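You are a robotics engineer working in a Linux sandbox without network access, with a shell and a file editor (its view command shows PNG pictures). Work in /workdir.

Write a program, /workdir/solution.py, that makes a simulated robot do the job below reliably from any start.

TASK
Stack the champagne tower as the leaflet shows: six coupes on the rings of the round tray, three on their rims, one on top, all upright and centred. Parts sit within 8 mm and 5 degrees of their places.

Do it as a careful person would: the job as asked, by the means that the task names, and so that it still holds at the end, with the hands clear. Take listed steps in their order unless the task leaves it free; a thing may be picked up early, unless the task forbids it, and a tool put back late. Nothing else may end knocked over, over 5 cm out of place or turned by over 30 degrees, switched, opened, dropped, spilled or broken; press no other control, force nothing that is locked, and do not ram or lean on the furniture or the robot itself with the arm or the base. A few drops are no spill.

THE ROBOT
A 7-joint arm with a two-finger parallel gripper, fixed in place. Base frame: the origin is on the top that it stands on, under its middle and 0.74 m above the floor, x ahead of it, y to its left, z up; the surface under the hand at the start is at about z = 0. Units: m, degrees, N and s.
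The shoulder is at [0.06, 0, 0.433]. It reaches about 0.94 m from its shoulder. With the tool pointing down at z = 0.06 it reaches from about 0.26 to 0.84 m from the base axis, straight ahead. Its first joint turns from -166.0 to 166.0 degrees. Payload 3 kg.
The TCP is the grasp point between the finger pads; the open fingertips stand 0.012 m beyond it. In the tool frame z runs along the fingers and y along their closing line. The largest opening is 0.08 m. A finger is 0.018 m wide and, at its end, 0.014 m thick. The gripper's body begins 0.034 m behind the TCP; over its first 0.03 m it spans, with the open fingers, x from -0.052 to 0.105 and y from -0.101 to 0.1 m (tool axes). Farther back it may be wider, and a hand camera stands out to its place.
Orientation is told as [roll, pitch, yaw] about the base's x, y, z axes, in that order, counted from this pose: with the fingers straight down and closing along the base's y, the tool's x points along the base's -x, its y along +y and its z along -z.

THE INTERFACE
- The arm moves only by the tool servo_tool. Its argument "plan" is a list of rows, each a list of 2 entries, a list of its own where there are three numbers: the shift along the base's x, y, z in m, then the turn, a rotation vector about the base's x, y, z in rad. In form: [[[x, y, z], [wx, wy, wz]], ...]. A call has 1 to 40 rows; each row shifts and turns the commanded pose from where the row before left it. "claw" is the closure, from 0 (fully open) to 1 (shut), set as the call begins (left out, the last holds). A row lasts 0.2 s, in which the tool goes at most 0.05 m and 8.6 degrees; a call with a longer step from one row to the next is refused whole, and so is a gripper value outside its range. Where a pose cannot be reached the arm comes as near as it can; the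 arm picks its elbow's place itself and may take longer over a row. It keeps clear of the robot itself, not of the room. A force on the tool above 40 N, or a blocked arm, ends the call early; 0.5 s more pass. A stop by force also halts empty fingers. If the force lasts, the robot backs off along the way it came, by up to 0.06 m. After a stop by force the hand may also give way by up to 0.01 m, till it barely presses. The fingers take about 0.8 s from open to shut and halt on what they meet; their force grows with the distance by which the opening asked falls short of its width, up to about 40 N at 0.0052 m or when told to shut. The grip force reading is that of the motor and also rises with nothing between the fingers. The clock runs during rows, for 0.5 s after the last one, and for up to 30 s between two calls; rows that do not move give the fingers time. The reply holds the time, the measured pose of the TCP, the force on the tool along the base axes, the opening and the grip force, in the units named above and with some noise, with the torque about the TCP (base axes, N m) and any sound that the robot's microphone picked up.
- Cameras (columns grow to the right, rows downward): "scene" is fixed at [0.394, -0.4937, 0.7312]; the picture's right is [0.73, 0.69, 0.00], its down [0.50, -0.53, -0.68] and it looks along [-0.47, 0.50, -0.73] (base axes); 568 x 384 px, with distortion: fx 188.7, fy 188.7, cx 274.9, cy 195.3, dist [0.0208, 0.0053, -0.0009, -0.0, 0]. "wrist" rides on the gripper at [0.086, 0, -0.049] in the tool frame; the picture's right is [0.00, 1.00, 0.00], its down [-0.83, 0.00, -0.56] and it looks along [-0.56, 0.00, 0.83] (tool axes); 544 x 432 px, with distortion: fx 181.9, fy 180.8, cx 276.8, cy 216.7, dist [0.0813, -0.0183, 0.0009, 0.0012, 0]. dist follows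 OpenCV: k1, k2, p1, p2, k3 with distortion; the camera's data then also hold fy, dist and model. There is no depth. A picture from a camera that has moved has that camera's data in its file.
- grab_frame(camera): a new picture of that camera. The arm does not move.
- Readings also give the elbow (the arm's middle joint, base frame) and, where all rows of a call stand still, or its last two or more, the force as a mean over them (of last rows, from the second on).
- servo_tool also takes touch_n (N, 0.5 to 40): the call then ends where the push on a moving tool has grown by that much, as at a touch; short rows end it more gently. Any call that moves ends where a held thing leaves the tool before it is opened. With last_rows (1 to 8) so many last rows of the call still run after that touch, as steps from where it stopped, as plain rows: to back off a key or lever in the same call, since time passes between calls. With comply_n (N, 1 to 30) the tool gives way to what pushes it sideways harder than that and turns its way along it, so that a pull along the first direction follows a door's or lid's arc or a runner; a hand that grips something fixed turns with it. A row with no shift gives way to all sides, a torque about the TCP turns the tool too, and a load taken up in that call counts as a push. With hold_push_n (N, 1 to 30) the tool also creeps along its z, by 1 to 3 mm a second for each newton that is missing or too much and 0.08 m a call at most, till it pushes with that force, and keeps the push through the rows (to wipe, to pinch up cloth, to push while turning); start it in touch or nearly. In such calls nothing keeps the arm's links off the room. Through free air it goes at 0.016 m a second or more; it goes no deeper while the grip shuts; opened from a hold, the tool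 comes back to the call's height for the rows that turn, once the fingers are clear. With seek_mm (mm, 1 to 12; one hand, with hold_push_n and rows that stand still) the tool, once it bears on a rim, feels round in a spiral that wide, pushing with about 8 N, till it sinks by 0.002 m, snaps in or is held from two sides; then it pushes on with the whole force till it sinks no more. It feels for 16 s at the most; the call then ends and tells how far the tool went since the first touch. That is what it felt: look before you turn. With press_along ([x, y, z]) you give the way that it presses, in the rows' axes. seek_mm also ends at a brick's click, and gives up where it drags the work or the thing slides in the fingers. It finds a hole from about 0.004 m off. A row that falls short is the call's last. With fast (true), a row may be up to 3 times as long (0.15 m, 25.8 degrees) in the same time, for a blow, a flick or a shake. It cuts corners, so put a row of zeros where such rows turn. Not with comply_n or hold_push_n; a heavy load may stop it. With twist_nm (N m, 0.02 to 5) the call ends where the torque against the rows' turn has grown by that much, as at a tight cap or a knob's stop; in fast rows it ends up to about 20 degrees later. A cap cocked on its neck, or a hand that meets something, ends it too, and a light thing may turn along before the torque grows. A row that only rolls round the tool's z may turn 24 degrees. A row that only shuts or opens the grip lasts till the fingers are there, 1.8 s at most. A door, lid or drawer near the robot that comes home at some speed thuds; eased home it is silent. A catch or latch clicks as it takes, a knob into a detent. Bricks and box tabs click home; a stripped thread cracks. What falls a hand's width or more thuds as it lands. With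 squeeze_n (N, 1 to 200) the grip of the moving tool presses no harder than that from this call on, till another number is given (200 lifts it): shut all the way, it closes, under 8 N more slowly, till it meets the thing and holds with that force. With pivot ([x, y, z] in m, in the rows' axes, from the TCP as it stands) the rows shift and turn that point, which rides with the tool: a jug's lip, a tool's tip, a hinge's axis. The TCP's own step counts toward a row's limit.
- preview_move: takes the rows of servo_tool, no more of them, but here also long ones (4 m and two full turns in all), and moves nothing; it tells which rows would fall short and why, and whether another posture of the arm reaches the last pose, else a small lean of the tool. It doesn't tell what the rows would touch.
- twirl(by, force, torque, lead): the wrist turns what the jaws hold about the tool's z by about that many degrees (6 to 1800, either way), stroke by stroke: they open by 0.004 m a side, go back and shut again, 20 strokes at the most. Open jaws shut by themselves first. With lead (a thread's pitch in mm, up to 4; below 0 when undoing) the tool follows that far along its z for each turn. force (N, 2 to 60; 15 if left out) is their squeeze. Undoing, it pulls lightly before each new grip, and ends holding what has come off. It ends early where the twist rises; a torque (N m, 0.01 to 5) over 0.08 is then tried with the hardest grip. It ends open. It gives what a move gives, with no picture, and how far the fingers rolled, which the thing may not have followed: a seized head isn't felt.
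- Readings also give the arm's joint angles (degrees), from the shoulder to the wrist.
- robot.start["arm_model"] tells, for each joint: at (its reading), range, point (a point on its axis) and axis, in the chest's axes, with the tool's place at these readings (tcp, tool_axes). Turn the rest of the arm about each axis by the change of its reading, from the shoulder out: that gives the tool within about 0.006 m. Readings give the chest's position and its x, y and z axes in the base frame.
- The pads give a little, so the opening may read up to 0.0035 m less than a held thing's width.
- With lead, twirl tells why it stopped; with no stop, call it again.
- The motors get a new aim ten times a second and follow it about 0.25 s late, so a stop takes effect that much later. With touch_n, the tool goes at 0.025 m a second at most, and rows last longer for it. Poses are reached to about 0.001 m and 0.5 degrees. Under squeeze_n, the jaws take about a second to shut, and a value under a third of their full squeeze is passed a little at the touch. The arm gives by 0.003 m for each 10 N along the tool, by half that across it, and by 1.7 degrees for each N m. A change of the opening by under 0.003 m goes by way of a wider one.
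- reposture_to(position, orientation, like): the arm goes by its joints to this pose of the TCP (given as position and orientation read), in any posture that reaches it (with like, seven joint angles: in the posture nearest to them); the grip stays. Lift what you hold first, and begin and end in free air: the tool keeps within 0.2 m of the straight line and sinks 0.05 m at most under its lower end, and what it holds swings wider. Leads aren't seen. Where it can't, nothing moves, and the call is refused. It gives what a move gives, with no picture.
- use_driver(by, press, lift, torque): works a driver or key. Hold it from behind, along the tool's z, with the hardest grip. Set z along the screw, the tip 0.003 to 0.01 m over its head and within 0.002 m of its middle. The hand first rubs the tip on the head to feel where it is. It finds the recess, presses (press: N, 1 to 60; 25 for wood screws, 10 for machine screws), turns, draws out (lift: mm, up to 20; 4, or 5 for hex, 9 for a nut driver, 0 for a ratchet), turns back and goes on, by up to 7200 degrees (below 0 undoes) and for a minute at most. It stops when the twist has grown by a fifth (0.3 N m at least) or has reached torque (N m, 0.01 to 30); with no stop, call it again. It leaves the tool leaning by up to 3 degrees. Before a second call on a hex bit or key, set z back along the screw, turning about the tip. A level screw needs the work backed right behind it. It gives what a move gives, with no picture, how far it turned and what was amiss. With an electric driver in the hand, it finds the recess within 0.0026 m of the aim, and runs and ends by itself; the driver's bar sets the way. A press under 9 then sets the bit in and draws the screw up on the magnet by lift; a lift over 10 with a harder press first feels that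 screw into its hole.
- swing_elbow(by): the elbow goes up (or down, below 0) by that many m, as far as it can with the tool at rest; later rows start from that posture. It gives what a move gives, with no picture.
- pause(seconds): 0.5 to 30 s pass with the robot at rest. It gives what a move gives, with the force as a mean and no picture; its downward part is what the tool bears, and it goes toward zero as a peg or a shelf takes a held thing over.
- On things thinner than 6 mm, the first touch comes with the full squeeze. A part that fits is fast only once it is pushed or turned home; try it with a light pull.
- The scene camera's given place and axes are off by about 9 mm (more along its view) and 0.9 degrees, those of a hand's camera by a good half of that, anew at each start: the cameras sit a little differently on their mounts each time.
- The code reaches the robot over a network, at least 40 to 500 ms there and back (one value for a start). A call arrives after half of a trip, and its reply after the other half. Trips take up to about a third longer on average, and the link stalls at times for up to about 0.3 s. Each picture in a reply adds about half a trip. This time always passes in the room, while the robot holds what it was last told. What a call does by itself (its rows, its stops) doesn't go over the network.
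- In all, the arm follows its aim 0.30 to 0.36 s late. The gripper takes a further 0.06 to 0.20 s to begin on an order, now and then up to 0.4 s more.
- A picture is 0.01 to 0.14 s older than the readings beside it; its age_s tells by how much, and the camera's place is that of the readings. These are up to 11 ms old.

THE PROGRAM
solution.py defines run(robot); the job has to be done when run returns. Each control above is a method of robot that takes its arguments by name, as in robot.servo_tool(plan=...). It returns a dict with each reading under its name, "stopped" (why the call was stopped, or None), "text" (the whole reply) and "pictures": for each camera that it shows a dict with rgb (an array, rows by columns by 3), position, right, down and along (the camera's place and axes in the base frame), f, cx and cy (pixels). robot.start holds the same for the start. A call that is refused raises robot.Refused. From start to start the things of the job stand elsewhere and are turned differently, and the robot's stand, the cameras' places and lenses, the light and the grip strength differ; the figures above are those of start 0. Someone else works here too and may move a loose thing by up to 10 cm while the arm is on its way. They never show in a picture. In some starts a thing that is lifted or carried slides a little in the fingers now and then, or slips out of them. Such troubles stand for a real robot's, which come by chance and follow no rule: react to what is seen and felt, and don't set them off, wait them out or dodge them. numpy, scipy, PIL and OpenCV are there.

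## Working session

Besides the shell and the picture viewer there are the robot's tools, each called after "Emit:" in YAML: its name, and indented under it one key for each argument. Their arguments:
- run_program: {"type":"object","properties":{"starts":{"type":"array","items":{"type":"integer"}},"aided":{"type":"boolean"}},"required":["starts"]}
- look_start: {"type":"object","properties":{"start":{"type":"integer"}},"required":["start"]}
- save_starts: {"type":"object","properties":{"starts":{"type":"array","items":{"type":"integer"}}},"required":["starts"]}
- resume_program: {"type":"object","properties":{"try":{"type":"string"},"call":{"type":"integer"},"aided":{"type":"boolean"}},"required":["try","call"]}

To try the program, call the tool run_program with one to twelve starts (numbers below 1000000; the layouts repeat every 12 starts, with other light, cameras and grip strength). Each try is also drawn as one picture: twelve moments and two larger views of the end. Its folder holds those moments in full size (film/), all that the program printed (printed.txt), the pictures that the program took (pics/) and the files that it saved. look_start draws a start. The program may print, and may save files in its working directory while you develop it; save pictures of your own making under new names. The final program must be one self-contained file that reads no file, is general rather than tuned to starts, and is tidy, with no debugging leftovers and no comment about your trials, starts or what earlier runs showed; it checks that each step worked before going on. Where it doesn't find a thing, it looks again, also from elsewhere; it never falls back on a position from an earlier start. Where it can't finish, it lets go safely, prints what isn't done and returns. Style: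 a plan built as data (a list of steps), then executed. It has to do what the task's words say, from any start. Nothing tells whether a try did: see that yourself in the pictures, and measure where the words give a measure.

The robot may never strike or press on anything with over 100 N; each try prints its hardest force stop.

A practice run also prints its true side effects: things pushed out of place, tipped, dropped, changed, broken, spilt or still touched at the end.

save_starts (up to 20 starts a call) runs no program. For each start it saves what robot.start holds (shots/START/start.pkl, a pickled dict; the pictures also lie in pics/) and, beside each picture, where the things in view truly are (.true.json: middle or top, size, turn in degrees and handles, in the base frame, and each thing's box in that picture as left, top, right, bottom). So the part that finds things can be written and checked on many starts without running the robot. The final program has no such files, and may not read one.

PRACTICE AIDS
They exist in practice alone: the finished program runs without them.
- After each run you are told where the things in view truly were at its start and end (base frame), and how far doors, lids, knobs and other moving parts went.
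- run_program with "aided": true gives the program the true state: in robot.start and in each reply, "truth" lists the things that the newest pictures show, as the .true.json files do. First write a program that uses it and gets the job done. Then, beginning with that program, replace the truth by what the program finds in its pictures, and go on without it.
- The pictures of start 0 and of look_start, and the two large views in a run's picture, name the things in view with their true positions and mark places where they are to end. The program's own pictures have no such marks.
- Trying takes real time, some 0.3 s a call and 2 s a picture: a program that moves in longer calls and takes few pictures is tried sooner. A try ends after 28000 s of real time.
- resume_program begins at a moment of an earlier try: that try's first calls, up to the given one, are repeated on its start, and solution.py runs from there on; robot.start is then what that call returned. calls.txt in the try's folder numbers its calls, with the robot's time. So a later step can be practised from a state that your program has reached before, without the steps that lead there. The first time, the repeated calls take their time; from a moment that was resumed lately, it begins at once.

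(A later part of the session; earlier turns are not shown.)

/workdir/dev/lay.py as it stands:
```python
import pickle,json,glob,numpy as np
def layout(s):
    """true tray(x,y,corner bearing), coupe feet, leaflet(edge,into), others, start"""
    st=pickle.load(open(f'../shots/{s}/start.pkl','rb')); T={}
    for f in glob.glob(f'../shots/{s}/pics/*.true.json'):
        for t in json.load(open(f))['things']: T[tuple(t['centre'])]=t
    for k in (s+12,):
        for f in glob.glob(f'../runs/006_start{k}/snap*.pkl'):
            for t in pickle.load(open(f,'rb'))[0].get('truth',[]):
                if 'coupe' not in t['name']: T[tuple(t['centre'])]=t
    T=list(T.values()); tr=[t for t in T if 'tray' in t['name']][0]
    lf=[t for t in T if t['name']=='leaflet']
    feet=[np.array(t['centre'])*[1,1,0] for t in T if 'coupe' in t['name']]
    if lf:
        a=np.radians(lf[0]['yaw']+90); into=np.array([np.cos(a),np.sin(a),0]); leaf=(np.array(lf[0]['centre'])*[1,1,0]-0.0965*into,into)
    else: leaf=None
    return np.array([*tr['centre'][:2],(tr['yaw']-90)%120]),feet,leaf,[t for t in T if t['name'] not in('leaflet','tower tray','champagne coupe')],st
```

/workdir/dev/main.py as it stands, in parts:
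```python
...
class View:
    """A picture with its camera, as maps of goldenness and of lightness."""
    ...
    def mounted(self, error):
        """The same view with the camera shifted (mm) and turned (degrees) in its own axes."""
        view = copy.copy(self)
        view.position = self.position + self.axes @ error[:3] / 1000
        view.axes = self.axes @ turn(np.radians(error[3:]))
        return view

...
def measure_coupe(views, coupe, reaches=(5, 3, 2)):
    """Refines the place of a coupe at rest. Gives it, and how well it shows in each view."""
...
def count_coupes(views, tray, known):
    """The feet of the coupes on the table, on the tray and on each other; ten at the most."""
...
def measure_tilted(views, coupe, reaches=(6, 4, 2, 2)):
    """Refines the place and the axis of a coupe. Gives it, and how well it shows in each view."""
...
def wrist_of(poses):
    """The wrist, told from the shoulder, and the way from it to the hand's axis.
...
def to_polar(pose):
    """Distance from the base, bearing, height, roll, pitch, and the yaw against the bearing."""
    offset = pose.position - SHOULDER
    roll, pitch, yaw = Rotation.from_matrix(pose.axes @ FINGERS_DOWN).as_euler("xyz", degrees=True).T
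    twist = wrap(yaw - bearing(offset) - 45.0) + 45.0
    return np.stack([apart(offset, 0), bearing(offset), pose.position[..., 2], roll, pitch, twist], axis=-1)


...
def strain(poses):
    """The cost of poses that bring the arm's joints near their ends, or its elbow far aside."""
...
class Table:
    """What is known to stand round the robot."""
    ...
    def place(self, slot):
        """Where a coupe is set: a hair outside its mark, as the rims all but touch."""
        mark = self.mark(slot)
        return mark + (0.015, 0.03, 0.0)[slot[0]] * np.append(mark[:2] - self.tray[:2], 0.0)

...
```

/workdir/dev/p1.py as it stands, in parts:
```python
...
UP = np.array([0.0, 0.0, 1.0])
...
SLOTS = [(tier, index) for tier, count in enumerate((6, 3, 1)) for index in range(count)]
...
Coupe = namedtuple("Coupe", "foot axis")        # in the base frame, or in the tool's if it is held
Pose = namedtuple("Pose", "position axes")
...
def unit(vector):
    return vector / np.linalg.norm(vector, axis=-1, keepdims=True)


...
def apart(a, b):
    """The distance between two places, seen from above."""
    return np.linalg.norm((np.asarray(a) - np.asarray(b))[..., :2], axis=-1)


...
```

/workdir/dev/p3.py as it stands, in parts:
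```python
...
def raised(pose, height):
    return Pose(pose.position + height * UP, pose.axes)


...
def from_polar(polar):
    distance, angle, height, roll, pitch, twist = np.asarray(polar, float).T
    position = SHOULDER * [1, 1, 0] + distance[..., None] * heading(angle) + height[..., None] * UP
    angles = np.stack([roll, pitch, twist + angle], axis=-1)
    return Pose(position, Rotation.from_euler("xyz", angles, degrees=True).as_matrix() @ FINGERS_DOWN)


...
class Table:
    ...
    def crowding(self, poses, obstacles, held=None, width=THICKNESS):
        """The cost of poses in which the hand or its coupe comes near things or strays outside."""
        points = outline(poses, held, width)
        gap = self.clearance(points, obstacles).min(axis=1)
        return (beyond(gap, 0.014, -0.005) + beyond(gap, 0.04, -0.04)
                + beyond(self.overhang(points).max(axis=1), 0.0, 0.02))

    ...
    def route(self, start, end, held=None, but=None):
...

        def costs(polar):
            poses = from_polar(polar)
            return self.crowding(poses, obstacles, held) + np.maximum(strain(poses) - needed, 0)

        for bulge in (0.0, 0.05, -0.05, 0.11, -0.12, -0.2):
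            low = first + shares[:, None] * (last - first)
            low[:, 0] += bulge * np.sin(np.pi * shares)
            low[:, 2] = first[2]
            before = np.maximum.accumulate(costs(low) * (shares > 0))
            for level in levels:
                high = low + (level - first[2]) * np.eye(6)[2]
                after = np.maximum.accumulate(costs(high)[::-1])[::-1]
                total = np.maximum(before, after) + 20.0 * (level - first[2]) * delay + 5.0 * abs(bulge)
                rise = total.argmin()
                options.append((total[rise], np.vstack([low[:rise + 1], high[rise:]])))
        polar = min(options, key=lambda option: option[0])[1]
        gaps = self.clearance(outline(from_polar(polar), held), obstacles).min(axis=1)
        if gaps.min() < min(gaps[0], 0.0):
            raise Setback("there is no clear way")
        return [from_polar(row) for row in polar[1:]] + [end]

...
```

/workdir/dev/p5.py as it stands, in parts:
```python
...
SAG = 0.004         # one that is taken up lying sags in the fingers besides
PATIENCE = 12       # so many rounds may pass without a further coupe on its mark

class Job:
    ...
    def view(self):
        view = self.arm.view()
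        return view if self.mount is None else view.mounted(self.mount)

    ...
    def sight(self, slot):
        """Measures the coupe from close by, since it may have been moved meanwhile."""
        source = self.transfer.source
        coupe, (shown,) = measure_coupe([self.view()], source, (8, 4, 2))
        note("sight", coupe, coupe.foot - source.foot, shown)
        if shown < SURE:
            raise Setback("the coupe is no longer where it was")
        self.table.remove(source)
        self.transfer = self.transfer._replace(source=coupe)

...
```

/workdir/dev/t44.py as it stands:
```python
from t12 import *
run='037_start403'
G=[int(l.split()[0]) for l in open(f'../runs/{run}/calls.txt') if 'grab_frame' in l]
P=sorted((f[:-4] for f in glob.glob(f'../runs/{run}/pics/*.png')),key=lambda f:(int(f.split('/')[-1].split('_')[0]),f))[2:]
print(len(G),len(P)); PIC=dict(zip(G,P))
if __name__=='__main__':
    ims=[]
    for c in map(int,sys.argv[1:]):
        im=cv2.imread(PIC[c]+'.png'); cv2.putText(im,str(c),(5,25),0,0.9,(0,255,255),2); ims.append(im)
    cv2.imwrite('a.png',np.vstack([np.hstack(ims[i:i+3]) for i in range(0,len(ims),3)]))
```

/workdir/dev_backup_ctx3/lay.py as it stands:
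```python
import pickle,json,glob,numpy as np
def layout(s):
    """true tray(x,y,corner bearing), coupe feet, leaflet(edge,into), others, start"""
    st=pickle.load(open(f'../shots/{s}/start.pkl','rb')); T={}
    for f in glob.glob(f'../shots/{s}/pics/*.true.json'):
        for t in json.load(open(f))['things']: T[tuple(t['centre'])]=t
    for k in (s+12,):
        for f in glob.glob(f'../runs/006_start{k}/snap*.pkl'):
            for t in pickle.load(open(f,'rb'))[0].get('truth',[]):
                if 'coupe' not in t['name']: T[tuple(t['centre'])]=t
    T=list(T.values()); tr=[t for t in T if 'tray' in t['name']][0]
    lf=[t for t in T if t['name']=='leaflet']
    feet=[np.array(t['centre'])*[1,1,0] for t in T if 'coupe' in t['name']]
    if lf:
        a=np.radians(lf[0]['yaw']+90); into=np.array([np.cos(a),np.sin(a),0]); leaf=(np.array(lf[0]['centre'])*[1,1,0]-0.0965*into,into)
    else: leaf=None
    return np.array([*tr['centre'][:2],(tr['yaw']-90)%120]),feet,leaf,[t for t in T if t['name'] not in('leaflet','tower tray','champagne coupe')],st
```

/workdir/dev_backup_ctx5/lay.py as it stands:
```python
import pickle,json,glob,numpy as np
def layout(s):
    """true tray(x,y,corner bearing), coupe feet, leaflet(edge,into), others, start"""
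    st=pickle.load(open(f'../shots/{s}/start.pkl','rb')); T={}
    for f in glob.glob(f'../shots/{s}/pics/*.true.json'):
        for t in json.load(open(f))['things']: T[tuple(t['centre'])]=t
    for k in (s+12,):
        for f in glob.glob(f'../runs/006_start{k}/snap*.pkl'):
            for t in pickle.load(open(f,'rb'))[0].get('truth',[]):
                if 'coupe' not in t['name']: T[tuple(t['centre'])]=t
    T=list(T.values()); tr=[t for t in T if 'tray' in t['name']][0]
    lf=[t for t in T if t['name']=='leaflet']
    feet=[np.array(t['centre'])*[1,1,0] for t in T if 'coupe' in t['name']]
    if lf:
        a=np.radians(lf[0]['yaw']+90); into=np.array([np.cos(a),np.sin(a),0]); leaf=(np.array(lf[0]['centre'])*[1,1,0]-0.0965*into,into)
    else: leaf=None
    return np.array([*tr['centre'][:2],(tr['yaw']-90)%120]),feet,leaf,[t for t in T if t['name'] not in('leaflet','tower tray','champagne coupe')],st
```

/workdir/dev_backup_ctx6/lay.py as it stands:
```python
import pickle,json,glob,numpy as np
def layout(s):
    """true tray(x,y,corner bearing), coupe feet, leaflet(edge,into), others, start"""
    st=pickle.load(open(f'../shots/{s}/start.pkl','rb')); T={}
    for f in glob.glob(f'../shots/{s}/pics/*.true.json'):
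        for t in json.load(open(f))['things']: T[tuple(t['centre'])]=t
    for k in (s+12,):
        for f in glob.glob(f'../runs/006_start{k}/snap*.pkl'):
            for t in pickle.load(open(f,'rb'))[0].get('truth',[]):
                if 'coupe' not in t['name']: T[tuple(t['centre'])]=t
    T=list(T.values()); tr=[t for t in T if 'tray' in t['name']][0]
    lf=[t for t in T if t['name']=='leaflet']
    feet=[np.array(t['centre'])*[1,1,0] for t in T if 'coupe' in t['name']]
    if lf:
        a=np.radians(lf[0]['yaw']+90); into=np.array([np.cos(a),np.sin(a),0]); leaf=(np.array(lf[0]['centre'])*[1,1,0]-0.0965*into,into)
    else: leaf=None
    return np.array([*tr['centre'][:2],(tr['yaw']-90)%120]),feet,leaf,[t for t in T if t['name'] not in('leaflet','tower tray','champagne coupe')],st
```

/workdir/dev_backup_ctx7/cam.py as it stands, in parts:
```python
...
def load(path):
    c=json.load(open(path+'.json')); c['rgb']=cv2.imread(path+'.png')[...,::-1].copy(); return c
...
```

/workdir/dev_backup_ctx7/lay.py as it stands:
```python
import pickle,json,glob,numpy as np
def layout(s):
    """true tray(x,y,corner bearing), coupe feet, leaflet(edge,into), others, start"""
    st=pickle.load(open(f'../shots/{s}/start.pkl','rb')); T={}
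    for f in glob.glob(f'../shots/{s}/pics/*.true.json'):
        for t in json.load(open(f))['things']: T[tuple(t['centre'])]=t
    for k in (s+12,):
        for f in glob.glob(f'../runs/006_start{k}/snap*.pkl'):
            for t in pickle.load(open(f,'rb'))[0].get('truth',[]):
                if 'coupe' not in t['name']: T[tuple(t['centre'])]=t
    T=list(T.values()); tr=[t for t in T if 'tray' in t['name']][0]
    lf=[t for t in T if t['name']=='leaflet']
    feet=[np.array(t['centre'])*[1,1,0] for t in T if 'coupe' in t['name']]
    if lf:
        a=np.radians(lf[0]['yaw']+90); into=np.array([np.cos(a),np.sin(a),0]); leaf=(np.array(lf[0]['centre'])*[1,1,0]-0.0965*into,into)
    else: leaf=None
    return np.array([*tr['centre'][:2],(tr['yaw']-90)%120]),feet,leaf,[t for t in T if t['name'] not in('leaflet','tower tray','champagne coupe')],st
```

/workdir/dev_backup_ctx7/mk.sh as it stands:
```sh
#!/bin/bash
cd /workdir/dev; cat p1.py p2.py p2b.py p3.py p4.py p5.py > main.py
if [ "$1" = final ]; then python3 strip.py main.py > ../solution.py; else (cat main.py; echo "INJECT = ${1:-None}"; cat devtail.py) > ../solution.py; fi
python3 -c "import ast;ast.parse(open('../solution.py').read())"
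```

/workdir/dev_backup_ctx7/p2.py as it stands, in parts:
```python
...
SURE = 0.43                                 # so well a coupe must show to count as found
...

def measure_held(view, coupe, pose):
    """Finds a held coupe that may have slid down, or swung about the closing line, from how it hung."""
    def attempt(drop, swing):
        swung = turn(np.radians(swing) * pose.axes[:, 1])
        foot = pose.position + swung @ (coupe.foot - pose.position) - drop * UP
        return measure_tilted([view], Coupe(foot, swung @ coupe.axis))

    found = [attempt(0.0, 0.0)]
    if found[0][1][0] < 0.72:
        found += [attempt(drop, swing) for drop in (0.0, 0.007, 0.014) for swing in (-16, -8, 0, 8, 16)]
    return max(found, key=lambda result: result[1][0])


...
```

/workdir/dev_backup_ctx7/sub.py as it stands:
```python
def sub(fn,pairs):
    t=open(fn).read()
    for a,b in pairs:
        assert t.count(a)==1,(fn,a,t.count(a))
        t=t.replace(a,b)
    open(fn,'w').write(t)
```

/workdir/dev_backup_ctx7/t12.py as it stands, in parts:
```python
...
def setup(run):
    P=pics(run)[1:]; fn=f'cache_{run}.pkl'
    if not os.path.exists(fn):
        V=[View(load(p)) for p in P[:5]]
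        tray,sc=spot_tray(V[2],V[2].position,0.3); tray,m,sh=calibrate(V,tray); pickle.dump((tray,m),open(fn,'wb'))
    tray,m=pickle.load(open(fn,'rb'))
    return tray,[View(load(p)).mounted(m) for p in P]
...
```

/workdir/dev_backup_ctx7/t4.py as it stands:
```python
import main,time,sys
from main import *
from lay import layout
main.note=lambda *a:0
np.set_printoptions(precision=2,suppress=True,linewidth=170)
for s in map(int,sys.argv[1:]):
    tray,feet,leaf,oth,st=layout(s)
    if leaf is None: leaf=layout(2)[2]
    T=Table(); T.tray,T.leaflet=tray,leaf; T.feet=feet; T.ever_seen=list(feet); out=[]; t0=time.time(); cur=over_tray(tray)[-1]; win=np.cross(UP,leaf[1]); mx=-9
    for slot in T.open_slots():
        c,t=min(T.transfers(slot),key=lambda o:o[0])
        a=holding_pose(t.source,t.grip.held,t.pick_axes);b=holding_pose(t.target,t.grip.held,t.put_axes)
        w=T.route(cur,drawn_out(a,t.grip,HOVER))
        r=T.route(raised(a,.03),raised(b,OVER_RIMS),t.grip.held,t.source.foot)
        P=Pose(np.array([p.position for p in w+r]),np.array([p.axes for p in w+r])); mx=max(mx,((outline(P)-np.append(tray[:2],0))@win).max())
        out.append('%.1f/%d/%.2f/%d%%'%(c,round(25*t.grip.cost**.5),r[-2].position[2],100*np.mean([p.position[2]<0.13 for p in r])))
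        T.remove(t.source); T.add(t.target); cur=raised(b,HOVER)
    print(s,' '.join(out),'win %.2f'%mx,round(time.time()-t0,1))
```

View /workdir/dev/a.png

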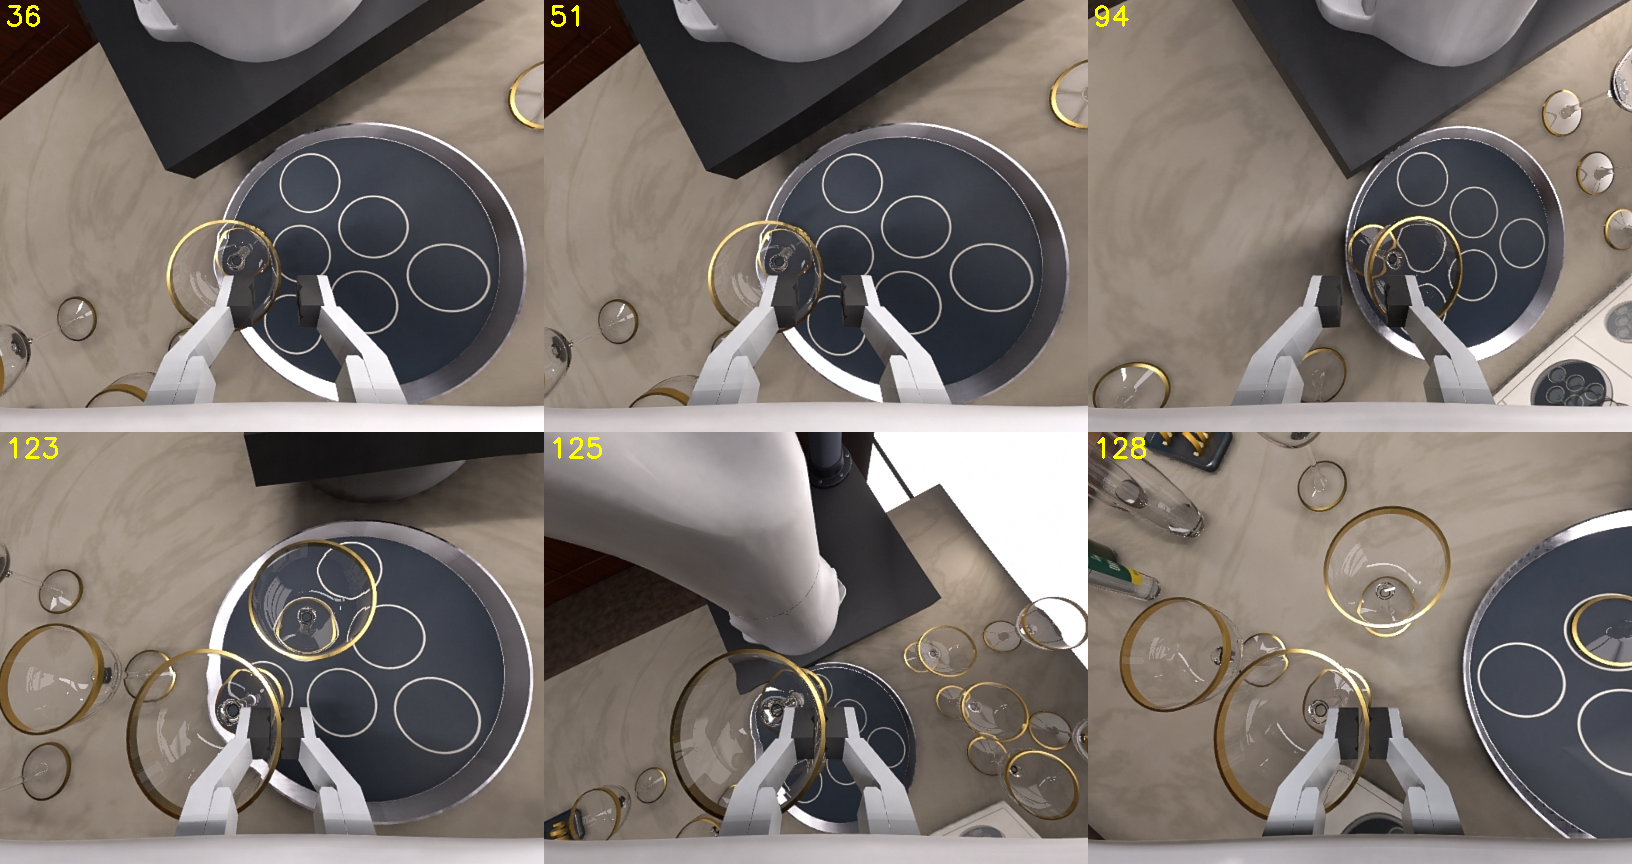

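```bash
cd /workdir/dev; cat > t45.py <<'E'
from t44 import *
from lay import layout
tray,V=setup(run); m=pickle.load(open(f"cache_{run}.pkl","rb"))[1]
v0=View(load(f'../runs/{run}/pics/000_wrist')); st=layout(7)[4]
import json
lensR=np.array([[0,1,0],[-.83,0,-.56],[-.56,0,.83]]).T; lensR=Rotation.from_matrix(lensR).as_matrix(); lp=np.array([0.086,0,-0.049])
def tool(c):
    v=View(load(PIC[c])); A=v.axes@lensR.T; return Pose(v.position-A@lp,A)
T=Table(); T.tray=tray; T.leaflet=layout(7)[2]; T.ever_seen=layout(7)[1]
for c in (121,123,125,154,156,186,188,217,219,251,253,285,287,304,306,308,311):
    P=tool(c); print(c,P.position,to_polar(P),'strain %.1f'%strain(P),'span %.3f'%np.linalg.norm(wrist_of(P)[0]))
print(T.place((0,0)),[T.place(s)[:2] for s in SLOTS[:6]])
print('--- fallen one')
W=[View(load(PIC[c])).mounted(m) for c in (27,29,31,33)]
F=count_coupes(W,tray,[]); f=min(F,key=lambda f:apart(f[:2],tray[:2])); print(len(F),f,apart(f[:2],tray[:2]))
print(measure_coupe(W,Coupe(f,UP))); c,sh=measure_tilted(W,Coupe(f,UP)); print(c,np.degrees(np.arccos(c.axis[2])),sh)
for k in (36,51,65,79,94):
    v=[View(load(PIC[k])).mounted(m)]; print(k,measure_coupe(v,Coupe(f,UP),(8,4,2)),measure_coupe(v,c,(8,4,2))[1],measure_tilted(v,Coupe(f,UP)))
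E
python3 t45.py
```

```text
167 167
121 [ 0.407 -0.238  0.119] [  0.421 -34.467   0.119 -12.921  39.113  52.054] strain 0.6 span 0.418
123 [ 0.339 -0.099  0.119] [  0.296 -19.492   0.119 -10.346  40.802  14.767] strain 0.0 span 0.368
125 [ 0.208 -0.005  0.301] [  0.148  -1.746   0.301  -7.42   42.498 -29.333] strain 1.2 span 0.234
154 [ 0.336 -0.096  0.115] [  0.292 -19.142   0.115 -12.614  39.484  13.124] strain 0.0 span 0.361
156 [ 0.208 -0.004  0.337] [  0.148  -1.578   0.337 -12.214  39.176 -32.682] strain 0.2 span 0.244
186 [ 0.338 -0.097  0.116] [  0.294 -19.26    0.116 -12.362  38.224  13.89 ] strain 0.0 span 0.357
188 [ 0.209 -0.006  0.341] [  0.149  -2.213   0.341 -12.091  36.849 -31.622] strain 0.4 span 0.241
217 [ 0.336 -0.097  0.118] [  0.293 -19.241   0.118 -12.247  38.378  13.989] strain 0.0 span 0.356
219 [ 0.204 -0.005  0.34 ] [  0.144  -2.136   0.34  -11.648  37.687 -31.484] strain 0.6 span 0.239
251 [ 0.339 -0.095  0.118] [  0.295 -18.849   0.118 -13.06   38.559  12.716] strain 0.0 span 0.359
253 [ 0.206 -0.004  0.339] [  0.146  -1.379   0.339 -12.623  37.37  -32.737] strain 0.5 span 0.240
285 [ 0.208 -0.002  0.119] [  0.148  -0.65    0.119 -12.317  38.556 -33.327] strain 1.1 span 0.234
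287 [ 0.207 -0.003  0.105] [  0.147  -1.363   0.105 -12.358  38.578 -32.613] strain 0.5 span 0.240
304 [ 0.299 -0.007  0.118] [ 0.239 -1.597  0.118 10.772 31.239 70.119] strain 0.1 span 0.264
306 [ 0.299 -0.013  0.209] [ 0.239 -3.2    0.209 10.585 31.138 73.249] strain 0.6 span 0.240
308 [ 0.298 -0.012  0.132] [ 0.238 -2.88   0.132  9.927 28.569 72.625] strain 0.2 span 0.248
311 [ 0.299 -0.013  0.105] [ 0.24  -3.157  0.105  9.804 28.615 72.835] strain 0.1 span 0.259
[0.342 0.039 0.005] [array([0.342, 0.039]), array([ 0.189, -0.037]), array([ 0.331, -0.131]), array([ 0.26 , -0.084]), array([ 0.336, -0.046]), array([0.265, 0.001])]
--- fallen one
10 [ 0.233 -0.127  0.005] 0.09958157622839447
(Coupe(foot=array([ 0.233, -0.127,  0.005]), axis=array([0., 0., 1.])), array([0.588, 0.644, 0.486, 0.42 ]))
Coupe(foot=array([ 0.227, -0.141,  0.012]), axis=array([0.075, 0.162, 0.984])) 10.277121955001315 [0.874 0.817 0.797 0.812]
36 (Coupe(foot=array([ 0.234, -0.127,  0.005]), axis=array([0., 0., 1.])), array([0.354])) [0.71] (Coupe(foot=array([ 0.228, -0.139,  0.013]), axis=array([0.066, 0.146, 0.987])), array([0.716]))
51 (Coupe(foot=array([ 0.234, -0.127,  0.005]), axis=array([0., 0., 1.])), array([0.371])) [0.738] (Coupe(foot=array([ 0.228, -0.141,  0.013]), axis=array([0.067, 0.161, 0.985])), array([0.75]))
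65 (Coupe(foot=array([ 0.234, -0.127,  0.005]), axis=array([0., 0., 1.])), array([0.366])) [0.722] (Coupe(foot=array([ 0.227, -0.141,  0.013]), axis=array([0.075, 0.164, 0.984])), array([0.745]))
79 (Coupe(foot=array([ 0.234, -0.127,  0.005]), axis=array([0., 0., 1.])), array([0.333])) [0.705] (Coupe(foot=array([ 0.228, -0.14 ,  0.013]), axis=array([0.067, 0.153, 0.986])), array([0.723]))
94 (Coupe(foot=array([ 0.236, -0.127,  0.005]), axis=array([0., 0., 1.])), array([0.428])) [0.809] (Coupe(foot=array([ 0.228, -0.142,  0.013]), axis=array([0.07 , 0.165, 0.984])), array([0.809]))
```

```bash
cd /workdir/dev; cat >> t45.py <<'E'
print('--- column')
P=tool(156)
for z in np.arange(0.34,0.09,-0.02):
    Q=raised(P,z-P.position[2]); w=wrist_of(Q)[0]; print('%.2f span %.3f strain %.1f'%(z,np.linalg.norm(w),strain(Q)),w)
E
python3 t45.py | sed -n '/column/,$p'; grep -n "def route" -A36 p3.py | head -5
```

```text
--- column
0.34 span 0.245 strain 0.1 [ 0.21 -0.04  0.12]
0.32 span 0.236 strain 0.9 [ 0.21  -0.039  0.1  ]
0.30 span 0.228 strain 2.1 [ 0.211 -0.037  0.08 ]
0.28 span 0.222 strain 3.5 [ 0.211 -0.037  0.06 ]
0.26 span 0.218 strain 4.7 [ 0.211 -0.036  0.041]
0.24 span 0.215 strain 5.5 [ 0.211 -0.035  0.021]
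0.22 span 0.214 strain 5.9 [ 0.211 -0.034  0.001]
0.20 span 0.215 strain 5.6 [ 0.211 -0.034 -0.019]
0.18 span 0.217 strain 4.8 [ 0.211 -0.033 -0.039]
0.16 span 0.222 strain 3.6 [ 0.211 -0.033 -0.059]
0.14 span 0.228 strain 2.2 [ 0.211 -0.032 -0.079]
0.12 span 0.236 strain 0.9 [ 0.211 -0.032 -0.099]
0.10 span 0.245 strain 0.1 [ 0.212 -0.031 -0.119]
377:    def route(self, start, end, held=None, but=None):
378-        """Poses that lead round the base from start to over end, and down to it.
379-
380-        A coupe is carried low for as long as the way is clear; the empty hand rises early.
381-        """
```

```bash
cd /workdir/dev; sed -n 377,408p p3.py >/dev/null; python3 - <<'E'
from sub import sub
sub('p3.py',[
('''        def costs(polar):
            poses = from_polar(polar)
            return self.crowding(poses, obstacles, held) + np.maximum(strain(poses) - needed, 0)
''','''        def costs(polar):
            """The whole cost of each pose, and the part of it that is strain."""
            poses = from_polar(polar)
            strained = np.maximum(strain(poses) - needed, 0)
            return self.crowding(poses, obstacles, held) + strained, strained
'''),
('''            before = np.maximum.accumulate(costs(low) * (shares > 0))
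''','''            before = np.maximum.accumulate(costs(low)[0] * (shares > 0))
            climb = np.zeros(len(shares))
'''),
('''                after = np.maximum.accumulate(costs(high)[::-1])[::-1]
                total = np.maximum(before, after) + 20.0 * (level - first[2]) * delay + 5.0 * abs(bulge)
''','''                cost, strained = costs(high)
                after = np.maximum.accumulate(cost[::-1])[::-1]
                climb = np.maximum(climb, strained)
                worst = np.max([before, after, np.maximum(climb, climb[-1])], axis=0)
                total = worst + 20.0 * (level - first[2]) * delay + 5.0 * abs(bulge)
''')])
sub('p2.py',[
('''def measure_held(view, coupe, pose):''','''def measure_close(view, coupe):
    """Refines the place of a coupe from close by; its axis too, if it turns out to lean."""
    coupe, (shown,) = measure_coupe([view], coupe, (8, 4, 2))
    leaning, (better,) = measure_tilted([view], coupe)
    return (leaning, better) if better > max(shown, SURE) + 0.2 else (coupe, shown)


def measure_held(view, coupe, pose):''')])
sub('p5.py',[
('''        coupe, (shown,) = measure_coupe([self.view()], source, (8, 4, 2))
''','''        coupe, shown = measure_close(self.view(), source)
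'''),
('PATIENCE = 12 ','PATIENCE = 16 ')])
E
./mk.sh; python3 lint.py | grep long | head -3
cat > t46.py <<'E'
# measure_close on all logged sightings: how often is the leaning fit taken, and is it right?
from t12 import *
n=0
for run in sys.argv[1:]:
    tray,_=setup(run); m=pickle.load(open(f"cache_{run}.pkl","rb"))[1]
    G=[int(l.split()[0]) for l in open(f'../runs/{run}/calls.txt') if 'grab_frame' in l]
    P=sorted((f[:-4] for f in glob.glob(f'../runs/{run}/pics/*.png')),key=lambda f:(int(f.split('/')[-1].split('_')[0]),f))[2:]
    PIC=dict(zip(G,P))
    for l in open(f'../runs/{run}/log.txt'):
        if ' sight (' in l:
            c=int(l.split()[0][1:]); A=[np.array(x.split(),float) for x in re.findall(r'\[([^\[\]]*)\]',l)]
            src=Coupe(A[0]-A[2],unit(A[1])); v=View(load(PIC[c])).mounted(m); n+=1
            a,(s,)=measure_coupe([v],src,(8,4,2)); b,s2=measure_close(v,src)
            if s2!=s or s<0.55: print(run,c,'level %.2f close %.2f'%(s,s2),src.foot,b.foot,'axis',src.axis[2].round(2),b.axis[2].round(3))
print(n)
E
(python3 t46.py 021_start1 021_start4 021_start5 022_start50 022_start54 022_start57 > o1.txt & python3 t46.py 026_start60 026_start61 026_start62 026_start65 026_start67 031_start4 031_start5 > o2.txt; wait); cat o1.txt o2.txt; cp o1.txt /dev/null; (python3 t4.py 0 7 11 > o1.txt & python3 t4.py 1 3 6 > o2.txt; wait); cat o1.txt o2.txt
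```

```text
long 379 127
long 468 123
long 1174 195
021_start1 59 level 0.09 close 0.09 [ 0.688 -0.309  0.   ] [ 0.682 -0.311  0.   ] axis 1.0 1.0
021_start1 253 level 0.45 close 0.83 [ 0.792 -0.357  0.   ] [ 0.795 -0.368  0.006] axis 1.0 0.988
021_start4 119 level 0.09 close 0.09 [ 0.469 -0.088  0.   ] [ 0.467 -0.096  0.   ] axis 1.0 1.0
021_start5 185 level 0.08 close 0.08 [ 0.806 -0.218  0.   ] [ 0.792 -0.208  0.   ] axis 1.0 1.0
022_start50 15 level 0.13 close 0.13 [ 0.699 -0.154  0.   ] [ 0.704 -0.15   0.   ] axis 1.0 1.0
022_start54 28 level 0.11 close 0.11 [ 0.686 -0.183  0.   ] [ 0.677 -0.185  0.   ] axis 1.0 1.0
022_start57 228 level 0.17 close 0.17 [ 0.387 -0.407  0.036] [ 0.389 -0.406  0.036] axis 0.11 0.11
022_start57 258 level 0.15 close 0.15 [ 0.526 -0.284  0.095] [ 0.524 -0.289  0.095] axis 1.0 1.0
022_start57 285 level 0.20 close 0.20 [ 0.524 -0.287  0.095] [ 0.519 -0.293  0.095] axis 1.0 1.0
022_start57 348 level 0.30 close 0.30 [ 0.387 -0.399  0.036] [ 0.384 -0.395  0.036] axis 0.11 0.11
94
026_start61 302 level 0.65 close 0.86 [ 0.324 -0.38   0.031] [ 0.325 -0.383  0.027] axis 0.15 0.167
026_start65 106 level 0.10 close 0.10 [ 0.685 -0.43   0.   ] [ 0.691 -0.427  0.   ] axis 1.0 1.0
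026_start65 317 level 0.65 close 0.85 [ 0.262 -0.272  0.029] [ 0.262 -0.273  0.029] axis 0.13 0.107
026_start67 324 level 0.52 close 0.75 [0.361 0.054 0.033] [0.361 0.054 0.035] axis 0.1 0.044
031_start4 22 level 0.11 close 0.11 [ 0.364 -0.035  0.   ] [ 0.356 -0.042  0.   ] axis 1.0 1.0
031_start4 267 level 0.48 close 0.48 [0.64  0.284 0.029] [0.638 0.283 0.029] axis 0.11 0.107
031_start4 294 level 0.35 close 0.35 [0.656 0.308 0.029] [0.657 0.308 0.029] axis 0.09 0.087
031_start4 325 level 0.45 close 0.45 [0.569 0.33  0.089] [0.57  0.329 0.089] axis -1.0 -1.0
031_start4 357 level 0.51 close 0.51 [0.622 0.402 0.03 ] [0.618 0.401 0.03 ] axis 0.1 0.101
031_start5 207 level 0.23 close 0.23 [ 0.682 -0.15   0.028] [ 0.678 -0.148  0.028] axis 0.07 0.071
031_start5 243 level 0.48 close 0.48 [ 0.647 -0.154  0.088] [ 0.651 -0.165  0.088] axis -1.0 -1.0
031_start5 290 level 0.34 close 0.34 [ 0.706 -0.194  0.025] [ 0.698 -0.189  0.025] axis 0.06 0.061
031_start5 303 level 0.42 close 0.63 [ 0.704 -0.194  0.029] [ 0.701 -0.19   0.035] axis 0.11 0.058
125
0 5.0/40/0.12/100% 2.7/22/0.21/92% 1.6/22/0.21/88% 0.7/12/0.21/88% 1.2/0/0.21/84% 1.1/0/0.21/92% 2.6/32/0.21/0% 1.3/12/0.25/42% 1.2/0/0.25/50% 1.5/12/0.30/30% win 0.42 6.2
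7 8.8/40/0.12/100% 2.6/32/0.21/92% 1.9/22/0.21/92% 1.0/0/0.21/65% 1.3/12/0.21/50% 0.9/0/0.21/92% 2.9/32/0.21/11% 1.3/12/0.25/50% 1.4/0/0.25/50% 2.0/22/0.30/42% win 0.44 5.6
11 4.5/40/0.12/100% 1.6/22/0.21/92% 1.3/12/0.21/88% 0.7/12/0.21/84% 1.3/12/0.21/88% 1.0/0/0.21/84% 2.6/32/0.21/30% 1.3/0/0.25/34% 1.4/0/0.30/30% 1.6/12/0.30/11% win 0.42 5.0
1 0.4/0/0.12/100% 0.9/0/0.21/92% 0.8/0/0.21/88% 0.8/0/0.21/92% 1.0/0/0.21/76% 0.8/0/0.21/80% 1.3/0/0.21/42% 1.6/0/0.25/57% 1.9/22/0.30/53% 5.0/22/0.30/50% win 0.40 5.8
3 0.7/0/0.12/100% 0.6/0/0.21/88% 0.8/0/0.21/92% 0.7/0/0.21/88% 1.1/0/0.21/73% 1.1/0/0.21/88% 1.2/0/0.21/34% 2.1/22/0.25/50% 2.7/12/0.25/53% 2.5/32/0.30/57% win 0.41 5.6
6 0.7/0/0.12/100% 0.9/0/0.12/100% 0.7/0/0.21/88% 0.7/0/0.21/92% 1.0/0/0.21/80% 1.2/0/0.21/88% 1.0/12/0.21/61% 1.3/0/0.25/46% 1.6/12/0.30/50% 3.3/22/0.30/42% win 0.44 5.1
```

Emit:
resume_program:
  try: "037_start403"
  call: 33
  aided: false

```text
start 403: the program ran to its end; ended at 913 s after 476 calls; force stops 0; side effects: none; picture: runs/038_start403/film.png
truly, at the start (base frame, m): tower tray middle [0.288, -0.043, 0.008], turned -94.0 degrees; champagne coupe middle [0.223, 0.185, 0.045], turned -86.0 degrees; champagne coupe middle [0.324, 0.192, 0.045], turned -86.0 degrees; champagne coupe middle [0.421, 0.189, 0.045], turned -92.0 degrees; champagne coupe middle [0.252, 0.334, 0.045], turned -93.0 degrees; champagne coupe middle [0.423, 0.302, 0.045], turned -110.0 degrees; champagne coupe middle [0.185, -0.269, 0.045], turned -85.0 degrees; champagne coupe middle [0.316, -0.272, 0.045], turned -98.0 degrees; champagne coupe middle [0.423, -0.274, 0.045], turned -87.0 degrees; champagne coupe middle [0.208, -0.411, 0.045], turned -92.0 degrees; champagne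 coupe middle [0.429, -0.382, 0.045], turned -105.0 degrees; leaflet middle [0.582, -0.04, 0.133], turned -90.0 degrees; gold-rimmed flute middle [0.315, -0.555, 0.072], turned -90.0 degrees; gin miniature middle [0.415, -0.565, 0.051], turned -90.0 degrees
truly, at the end (base frame, m): tower tray middle [0.288, -0.043, 0.008], turned -94.0 degrees; champagne coupe middle [0.239, -0.041, 0.14], turned -126.0 degrees; champagne coupe middle [0.346, 0.038, 0.05], turned -79.0 degrees; champagne coupe middle [0.341, -0.045, 0.05], turned -64.0 degrees; champagne coupe middle [0.287, -0.044, 0.23], turned -104.0 degrees; champagne coupe middle [0.316, -0.001, 0.14], turned -79.0 degrees; champagne coupe middle [0.26, -0.086, 0.05], turned -84.0 degrees; champagne coupe middle [0.265, 0.0, 0.05], turned -86.0 degrees; champagne coupe middle [0.19, -0.039, 0.05], turned -159.0 degrees; champagne coupe middle [0.309, -0.089, 0.14], turned 45.0 degrees; champagne coupe middle [0.332, -0.133, 0.05], turned -15.0 degrees; leaflet middle [0.582, -0.04, 0.133], turned -90.0 degrees
Setback: stopped in row 9: the force on the tool changed by as much as was asked; the com
Setback: stopped in row 10: the force on the tool changed by as much as was asked; the co
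Setback: stopped in row 7: the force on the tool changed by as much as was asked; the com
Setback: stopped in row 13: the force on the tool changed by as much as was asked; the co
Setback: the coupe slid in the fingers
Setback: the coupe slid in the fingers
Setback: the coupe slid in the fingers
The tower stands.
```

```bash
cd /workdir; grep -E "CHOOSE| sight | hold |SETBACK|TEXT servo| stand |touch|PIC" runs/038_start403/log.txt | awk '/SETBACK/{n++} n<5' | grep -v "PIC.* 0.3[78][0-9]*) " | sed 's/the force on the tool.*measured one//; s/the force on the tool changed.*//' | cut -c1-175 | head -64
```

```text
#12 CHOOSE (0 1.707 [ 0.2333 -0.1321 0.005 ] [ 0.26 -0.0841 0.005 ] 0.7744 [ 0.2 -29.9 0.1 -10.8 21.6 -47.2] [ 0.2 -15.3 0.1 -10.8 21.6 -46.8]) 60
#14  PIC wrist t 82.7 (0.2755 -0.1189 0.1375) (-10.5 21.7 -77) 0.022 q (-37 7 6 166 13 29 30)
#14 sight ([ 0.2343 -0.1313 0.005 ] [0. 0. 1.]) [0.0009 0.0008 0. ] 0.7758
#22  PIC wrist t 94.7 (0.2713 -0.1194 0.1232) (-10.8 21.4 -77.2) 0.0045 q (-37 11 5 166 14 26 29)
#22 hold [ 0.2353 -0.128 0.0822] tilt 1.406 slid [-1.2 -2.5] moved 2.079 0.8025 0.0045
#24  PIC wrist t 96.9 (0.2916 -0.0664 0.1223) (-10.3 21.7 -62.1) 0.0045 q (-29 11 10 166 10 25 30)
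#24 hold [ 0.2591 -0.0829 0.0828] tilt 0.9398 slid [-3. -2.8] moved 3.006 0.7917 0.0045
#26  PIC wrist t 99.2 (0.2919 -0.0683 0.1014) (-9.5 21.8 -61.8) 0.0044 q (-32 17 11 165 9 21 30)
#26 hold [ 0.2601 -0.0848 0.061 ] tilt 0.2635 slid [-2.6 -2.9] moved 0.582 0.8133 0.0044
#28 touch stopped in row 10: 
#31  PIC wrist t 108 (0.2981 -0.0646 0.1374) (-9.6 22.1 -61.8) 0.0221 q (-32 8 13 166 12 29 30)
#31 stand [ 0.26 -0.0841 0.005 ] [-0.0003 -0.0012 0. ] 0.7167
#32 CHOOSE (0 15.57 [ 0.4228 -0.2748 0. ] [ 0.189 -0.0369 0.005 ] 2.56 [ 0.4 -34.8 0.1 -13. 39.3 52.6] [ 0.1 -0.8 0.1 -13. 39.3 -33.8]) 306
#34  PIC wrist t 113.3 (0.4021 -0.2334 0.1327) (-12.3 39.4 18.2) 0.0221 q (-26 26 3 134 -47 53 -5)
#34 sight ([ 0.4233 -0.273 0. ] [0. 0. 1.]) [0.0006 0.0019 0. ] 0.535
#39  PIC wrist t 121.5 (0.4062 -0.2385 0.1199) (-13.1 39.3 17.7) 0.0054 q (-26 28 2 133 -48 52 -4)
#39 hold [ 0.4219 -0.2737 0.0769] tilt 5.785 slid [ 2.3 -3.7] moved 4.03 0.6958 0.0054
#41  PIC wrist t 125.2 (0.3374 -0.1012 0.1179) (-10.7 40.8 -4.4) 0.0054 q (-23 23 9 145 -25 53 10)
#41 hold [ 0.3355 -0.1367 0.0764] tilt 1.352 slid [-2. -3.1] moved 5.999 0.7733 0.0054
#43  PIC wrist t 128.7 (0.2085 -0.007 0.2091) (-8 43 -31.4) 0.0054 q (-21 -10 12 171 10 62 9)
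#43 hold [ 0.189 -0.0355 0.1665] tilt 3.453 slid [-2.2 -2.6] moved 0.8901 0.7783 0.0054
#44 SETBACK stopped in row 9: 
#46  PIC wrist t 138.2 (0.4088 -0.2404 0.1126) (-10.8 40 19.2) 0.0054 q (-27 30 3 131 -47 53 -5)
#46 hold [ 0.4241 -0.2745 0.0678] tilt 4.746 slid [ 3.2 -3.8] moved 6.85 0.695 0.0054
#60 CHOOSE (0 15.45 [ 0.419 -0.2729 0. ] [ 0.189 -0.0369 0.005 ] 2.56 [ 0.4 -34.9 0.1 -13. 39.3 52.7] [ 0.1 -0.8 0.1 -13. 39.3 -33.8]) 306
#62  PIC wrist t 171 (0.3982 -0.2294 0.1318) (-12.9 39.7 17.6) 0.0224 q (-16 26 -6 136 -43 50 -6)
#62 sight ([ 0.4197 -0.271 0. ] [0. 0. 1.]) [0.0007 0.0019 0. ] 0.595
#68  PIC wrist t 180.6 (0.4036 -0.2368 0.118) (-13 39.3 17.7) 0.0051 q (-16 28 -6 134 -44 49 -6)
#68 hold [ 0.4167 -0.2706 0.0768] tilt 1.757 slid [-1.8 -3. ] moved 4.407 0.6892 0.0051
#70  PIC wrist t 184.3 (0.3277 -0.088 0.12) (-12.8 38.4 -8.3) 0.0051 q (-13 21 1 149 -20 49 11)
#70 hold [ 0.3259 -0.1249 0.0791] tilt 1.355 slid [-1.9 -2.7] moved 2.191 0.7508 0.0051
#72  PIC wrist t 188.5 (0.207 -0.0073 0.2103) (-12.1 37.6 -34.4) 0.0051 q (-49 -20 50 173 23 62 4)
#72 hold [ 0.1897 -0.0393 0.169 ] tilt 1.672 slid [-1.8 -2.8] moved 0.9889 0.7383 0.0051
#73 SETBACK stopped in row 10: 
#75  PIC wrist t 197.8 (0.4053 -0.239 0.1108) (-11.6 38.8 18.6) 0.0051 q (-57 36 32 130 -63 64 3)
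#75 hold [ 0.418 -0.2724 0.0685] tilt 2.037 slid [-1. -3.2] moved 2.824 0.7167 0.0051
#90 CHOOSE (0 15.6 [ 0.4216 -0.2708 0. ] [ 0.189 -0.0369 0.005 ] 2.56 [ 0.4 -35. 0.1 -13. 39.3 60.4] [ 0.1 -0.8 0.1 -13. 39.3 -33.8]) 306
#92  PIC wrist t 232.3 (0.3956 -0.233 0.1305) (-13 39.2 25.4) 0.0225 q (-27 25 4 138 -55 50 -4)
#92 sight ([ 0.422 -0.2691 0. ] [0. 0. 1.]) [0.0004 0.0017 0. ] 0.5833
#100  PIC wrist t 244.4 (0.4009 -0.2368 0.1184) (-13.2 39.5 24.9) 0.0051 q (-26 27 3 135 -55 50 -3)
#100 hold [ 0.4178 -0.2689 0.0774] tilt 1.852 slid [-1.5 -3.6] moved 5.49 0.7008 0.0051
#102  PIC wrist t 248.2 (0.3349 -0.1008 0.1181) (-12.6 38.7 -2.1) 0.005 q (-25 22 12 147 -30 51 13)
#102 hold [ 0.3366 -0.1372 0.0775] tilt 1.763 slid [-1.9 -3.4] moved 1.969 0.7442 0.005
#104  PIC wrist t 252.3 (0.206 -0.0073 0.2071) (-11.7 38.7 -33.9) 0.005 q (-47 -17 45 173 19 61 6)
#104 hold [ 0.1883 -0.0388 0.1664] tilt 1.397 slid [-2.2 -3.2] moved 1.549 0.74 0.005
#105 SETBACK stopped in row 7: 
#107  PIC wrist t 260.9 (0.4042 -0.2378 0.1118) (-10.5 39.6 26.6) 0.0051 q (-53 33 28 133 -65 61 0)
#107 hold [ 0.4197 -0.2698 0.0697] tilt 3.993 slid [-1. -3.7] moved 5.039 0.7142 0.0051
#125 CHOOSE (0 15.95 [ 0.4266 -0.2675 0. ] [ 0.189 -0.0369 0.005 ] 2.56 [ 0.4 -34.9 0.1 -13. 39.3 67.8] [ 0.1 -0.8 0.1 -13. 39.3 -33.8]) 306
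#127  PIC wrist t 300.6 (0.395 -0.2322 0.132) (-13.1 39.4 32.6) 0.0217 q (-13 24 -9 140 -57 44 -7)
#127 sight ([ 0.4262 -0.2663 0. ] [0. 0. 1.]) [-0.0004 0.0012 0. ] 0.6392
#133  PIC wrist t 310.2 (0.4005 -0.237 0.1179) (-12.5 39 33.4) 0.0053 q (-13 26 -9 138 -57 42 -7)
#133 hold [ 0.4248 -0.2671 0.0752] tilt 5.42 slid [ 2. -3.3] moved 3.915 0.7133 0.0053
#135  PIC wrist t 313.8 (0.3348 -0.1007 0.1185) (-9.9 40.7 4.1) 0.0053 q (-11 22 0 147 -25 50 4)
#135 hold [ 0.3372 -0.1356 0.0771] tilt 1.568 slid [-2.5 -3.3] moved 6.406 0.7675 0.0053
#137  PIC wrist t 318.2 (0.2088 -0.0074 0.2058) (-7 42.3 -30.5) 0.0053 q (-11 -9 1 172 8 60 10)
#137 hold [ 0.1894 -0.0356 0.1633] tilt 4.007 slid [-2.8 -2.5] moved 0.8078 0.7733 0.0053
#138 SETBACK stopped in row 13: 
#140  PIC wrist t 328.4 (0.4052 -0.237 0.1099) (-10.9 39.6 33.9) 0.0054 q (-25 28 2 136 -60 47 -6)
#140 hold [ 0.4254 -0.2657 0.0677] tilt 1.254 slid [-1.8 -3. ] moved 2.223 0.7267 0.0054
#154 CHOOSE (0 15.69 [ 0.427 -0.2671 0. ] [ 0.189 -0.0369 0.005 ] 2.56 [ 0.4 -34.2 0.1 -13. 39.3 59.6] [ 0.1 -0.8 0.1 -13. 39.3 -33.8]) 306
#156  PIC wrist t 361.4 (0.3998 -0.2275 0.1339) (-13.2 39.3 25.4) 0.0222 q (-28 24 5 137 -55 51 -4)
#156 sight ([ 0.4278 -0.2653 0. ] [0. 0. 1.]) [0.0007 0.0018 0. ] 0.5408
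#162  PIC wrist t 371 (0.4076 -0.234 0.1178) (-12.3 39.2 25.4) 0.0053 q (-27 28 4 135 -55 50 -4)
```

```bash
cd /workdir; grep -E "SETBACK" runs/038_start403/log.txt | sed 's/the force on the tool.*measured one//' | cut -c1-150; grep -A3 -E "^#(162|16[3-9]|170) " runs/038_start403/log.txt | grep -E "PIC|touch" | cut -c1-130 | head -6; cat > /workdir/solution.py <<'E'
import numpy as np
def run(robot):
    s=robot.start; print(s["position"],s["orientation"],s["ft_force"],s["joint angles"])
    for i in range(17):
        r=robot.servo_tool(plan=[[[0,0,-0.005],[0,0,0]]]+[[[0,0,0],[0,0,0]]]*2)
        print(r["position"],r["ft_force"],r["ft_torque"],[round(q) for q in r["joint angles"]],(r["stopped"] or "")[:30],"leant" in r["text"])
        if np.linalg.norm(r["ft_force"])>15: break
        if i in (8,11): robot.grab_frame(camera="scene"); robot.grab_frame(camera="wrist")
E
```

```text
#44 SETBACK stopped in row 9: the force on the tool changed by as much as was asked; the commanded pose now lies on the row's line, as far along as th
#73 SETBACK stopped in row 10: the force on the tool changed by as much as was asked; the commanded pose now lies on the row's line, as far along as t
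#105 SETBACK stopped in row 7: the force on the tool changed by as much as was asked; the commanded pose now lies on the row's line, as far along as t
#138 SETBACK stopped in row 13: the force on the tool changed by as much as was asked; the commanded pose now lies on the row's line, as far along as 
#212 SETBACK the coupe slid in the fingers (0.4153 0.1515 0.1168) 0.003
#239 SETBACK the coupe slid in the fingers (0.3562 -0.0696 0.1186) 0.0036
#395 SETBACK the coupe slid in the fingers (0.2996 -0.272 0.1146) 0.0032
#162  PIC wrist t 371 (0.4076 -0.234 0.1178) (-12.3 39.2 25.4) 0.0053 q (-27 28 4 135 -55 50 -4)
#164  PIC wrist t 374.6 (0.3287 -0.0898 0.1157) (-11.9 38.7 -4.3) 0.0052 q (-25 22 12 148 -28 51 13)
#166  PIC wrist t 378.5 (0.2083 -0.0093 0.2065) (-11.2 37.8 -33.8) 0.0053 q (-47 -17 45 173 20 60 5)
#168  PIC wrist t 383.2 (0.208 -0.008 0.1302) (-10.8 39 -33.5) 0.0052 q (-52 13 37 170 -8 39 25)
#171  PIC wrist t 387.1 (0.2066 -0.0061 0.1024) (-11.5 39.3 -34) 0.0052 q (-48 22 29 168 -19 35 33)
#173 touch stopped in row 9: the force on the tool changed by as much a [ 0.0006 -0.0005 0.0032] (-0.2 0.9 0.5) 0.0052
```

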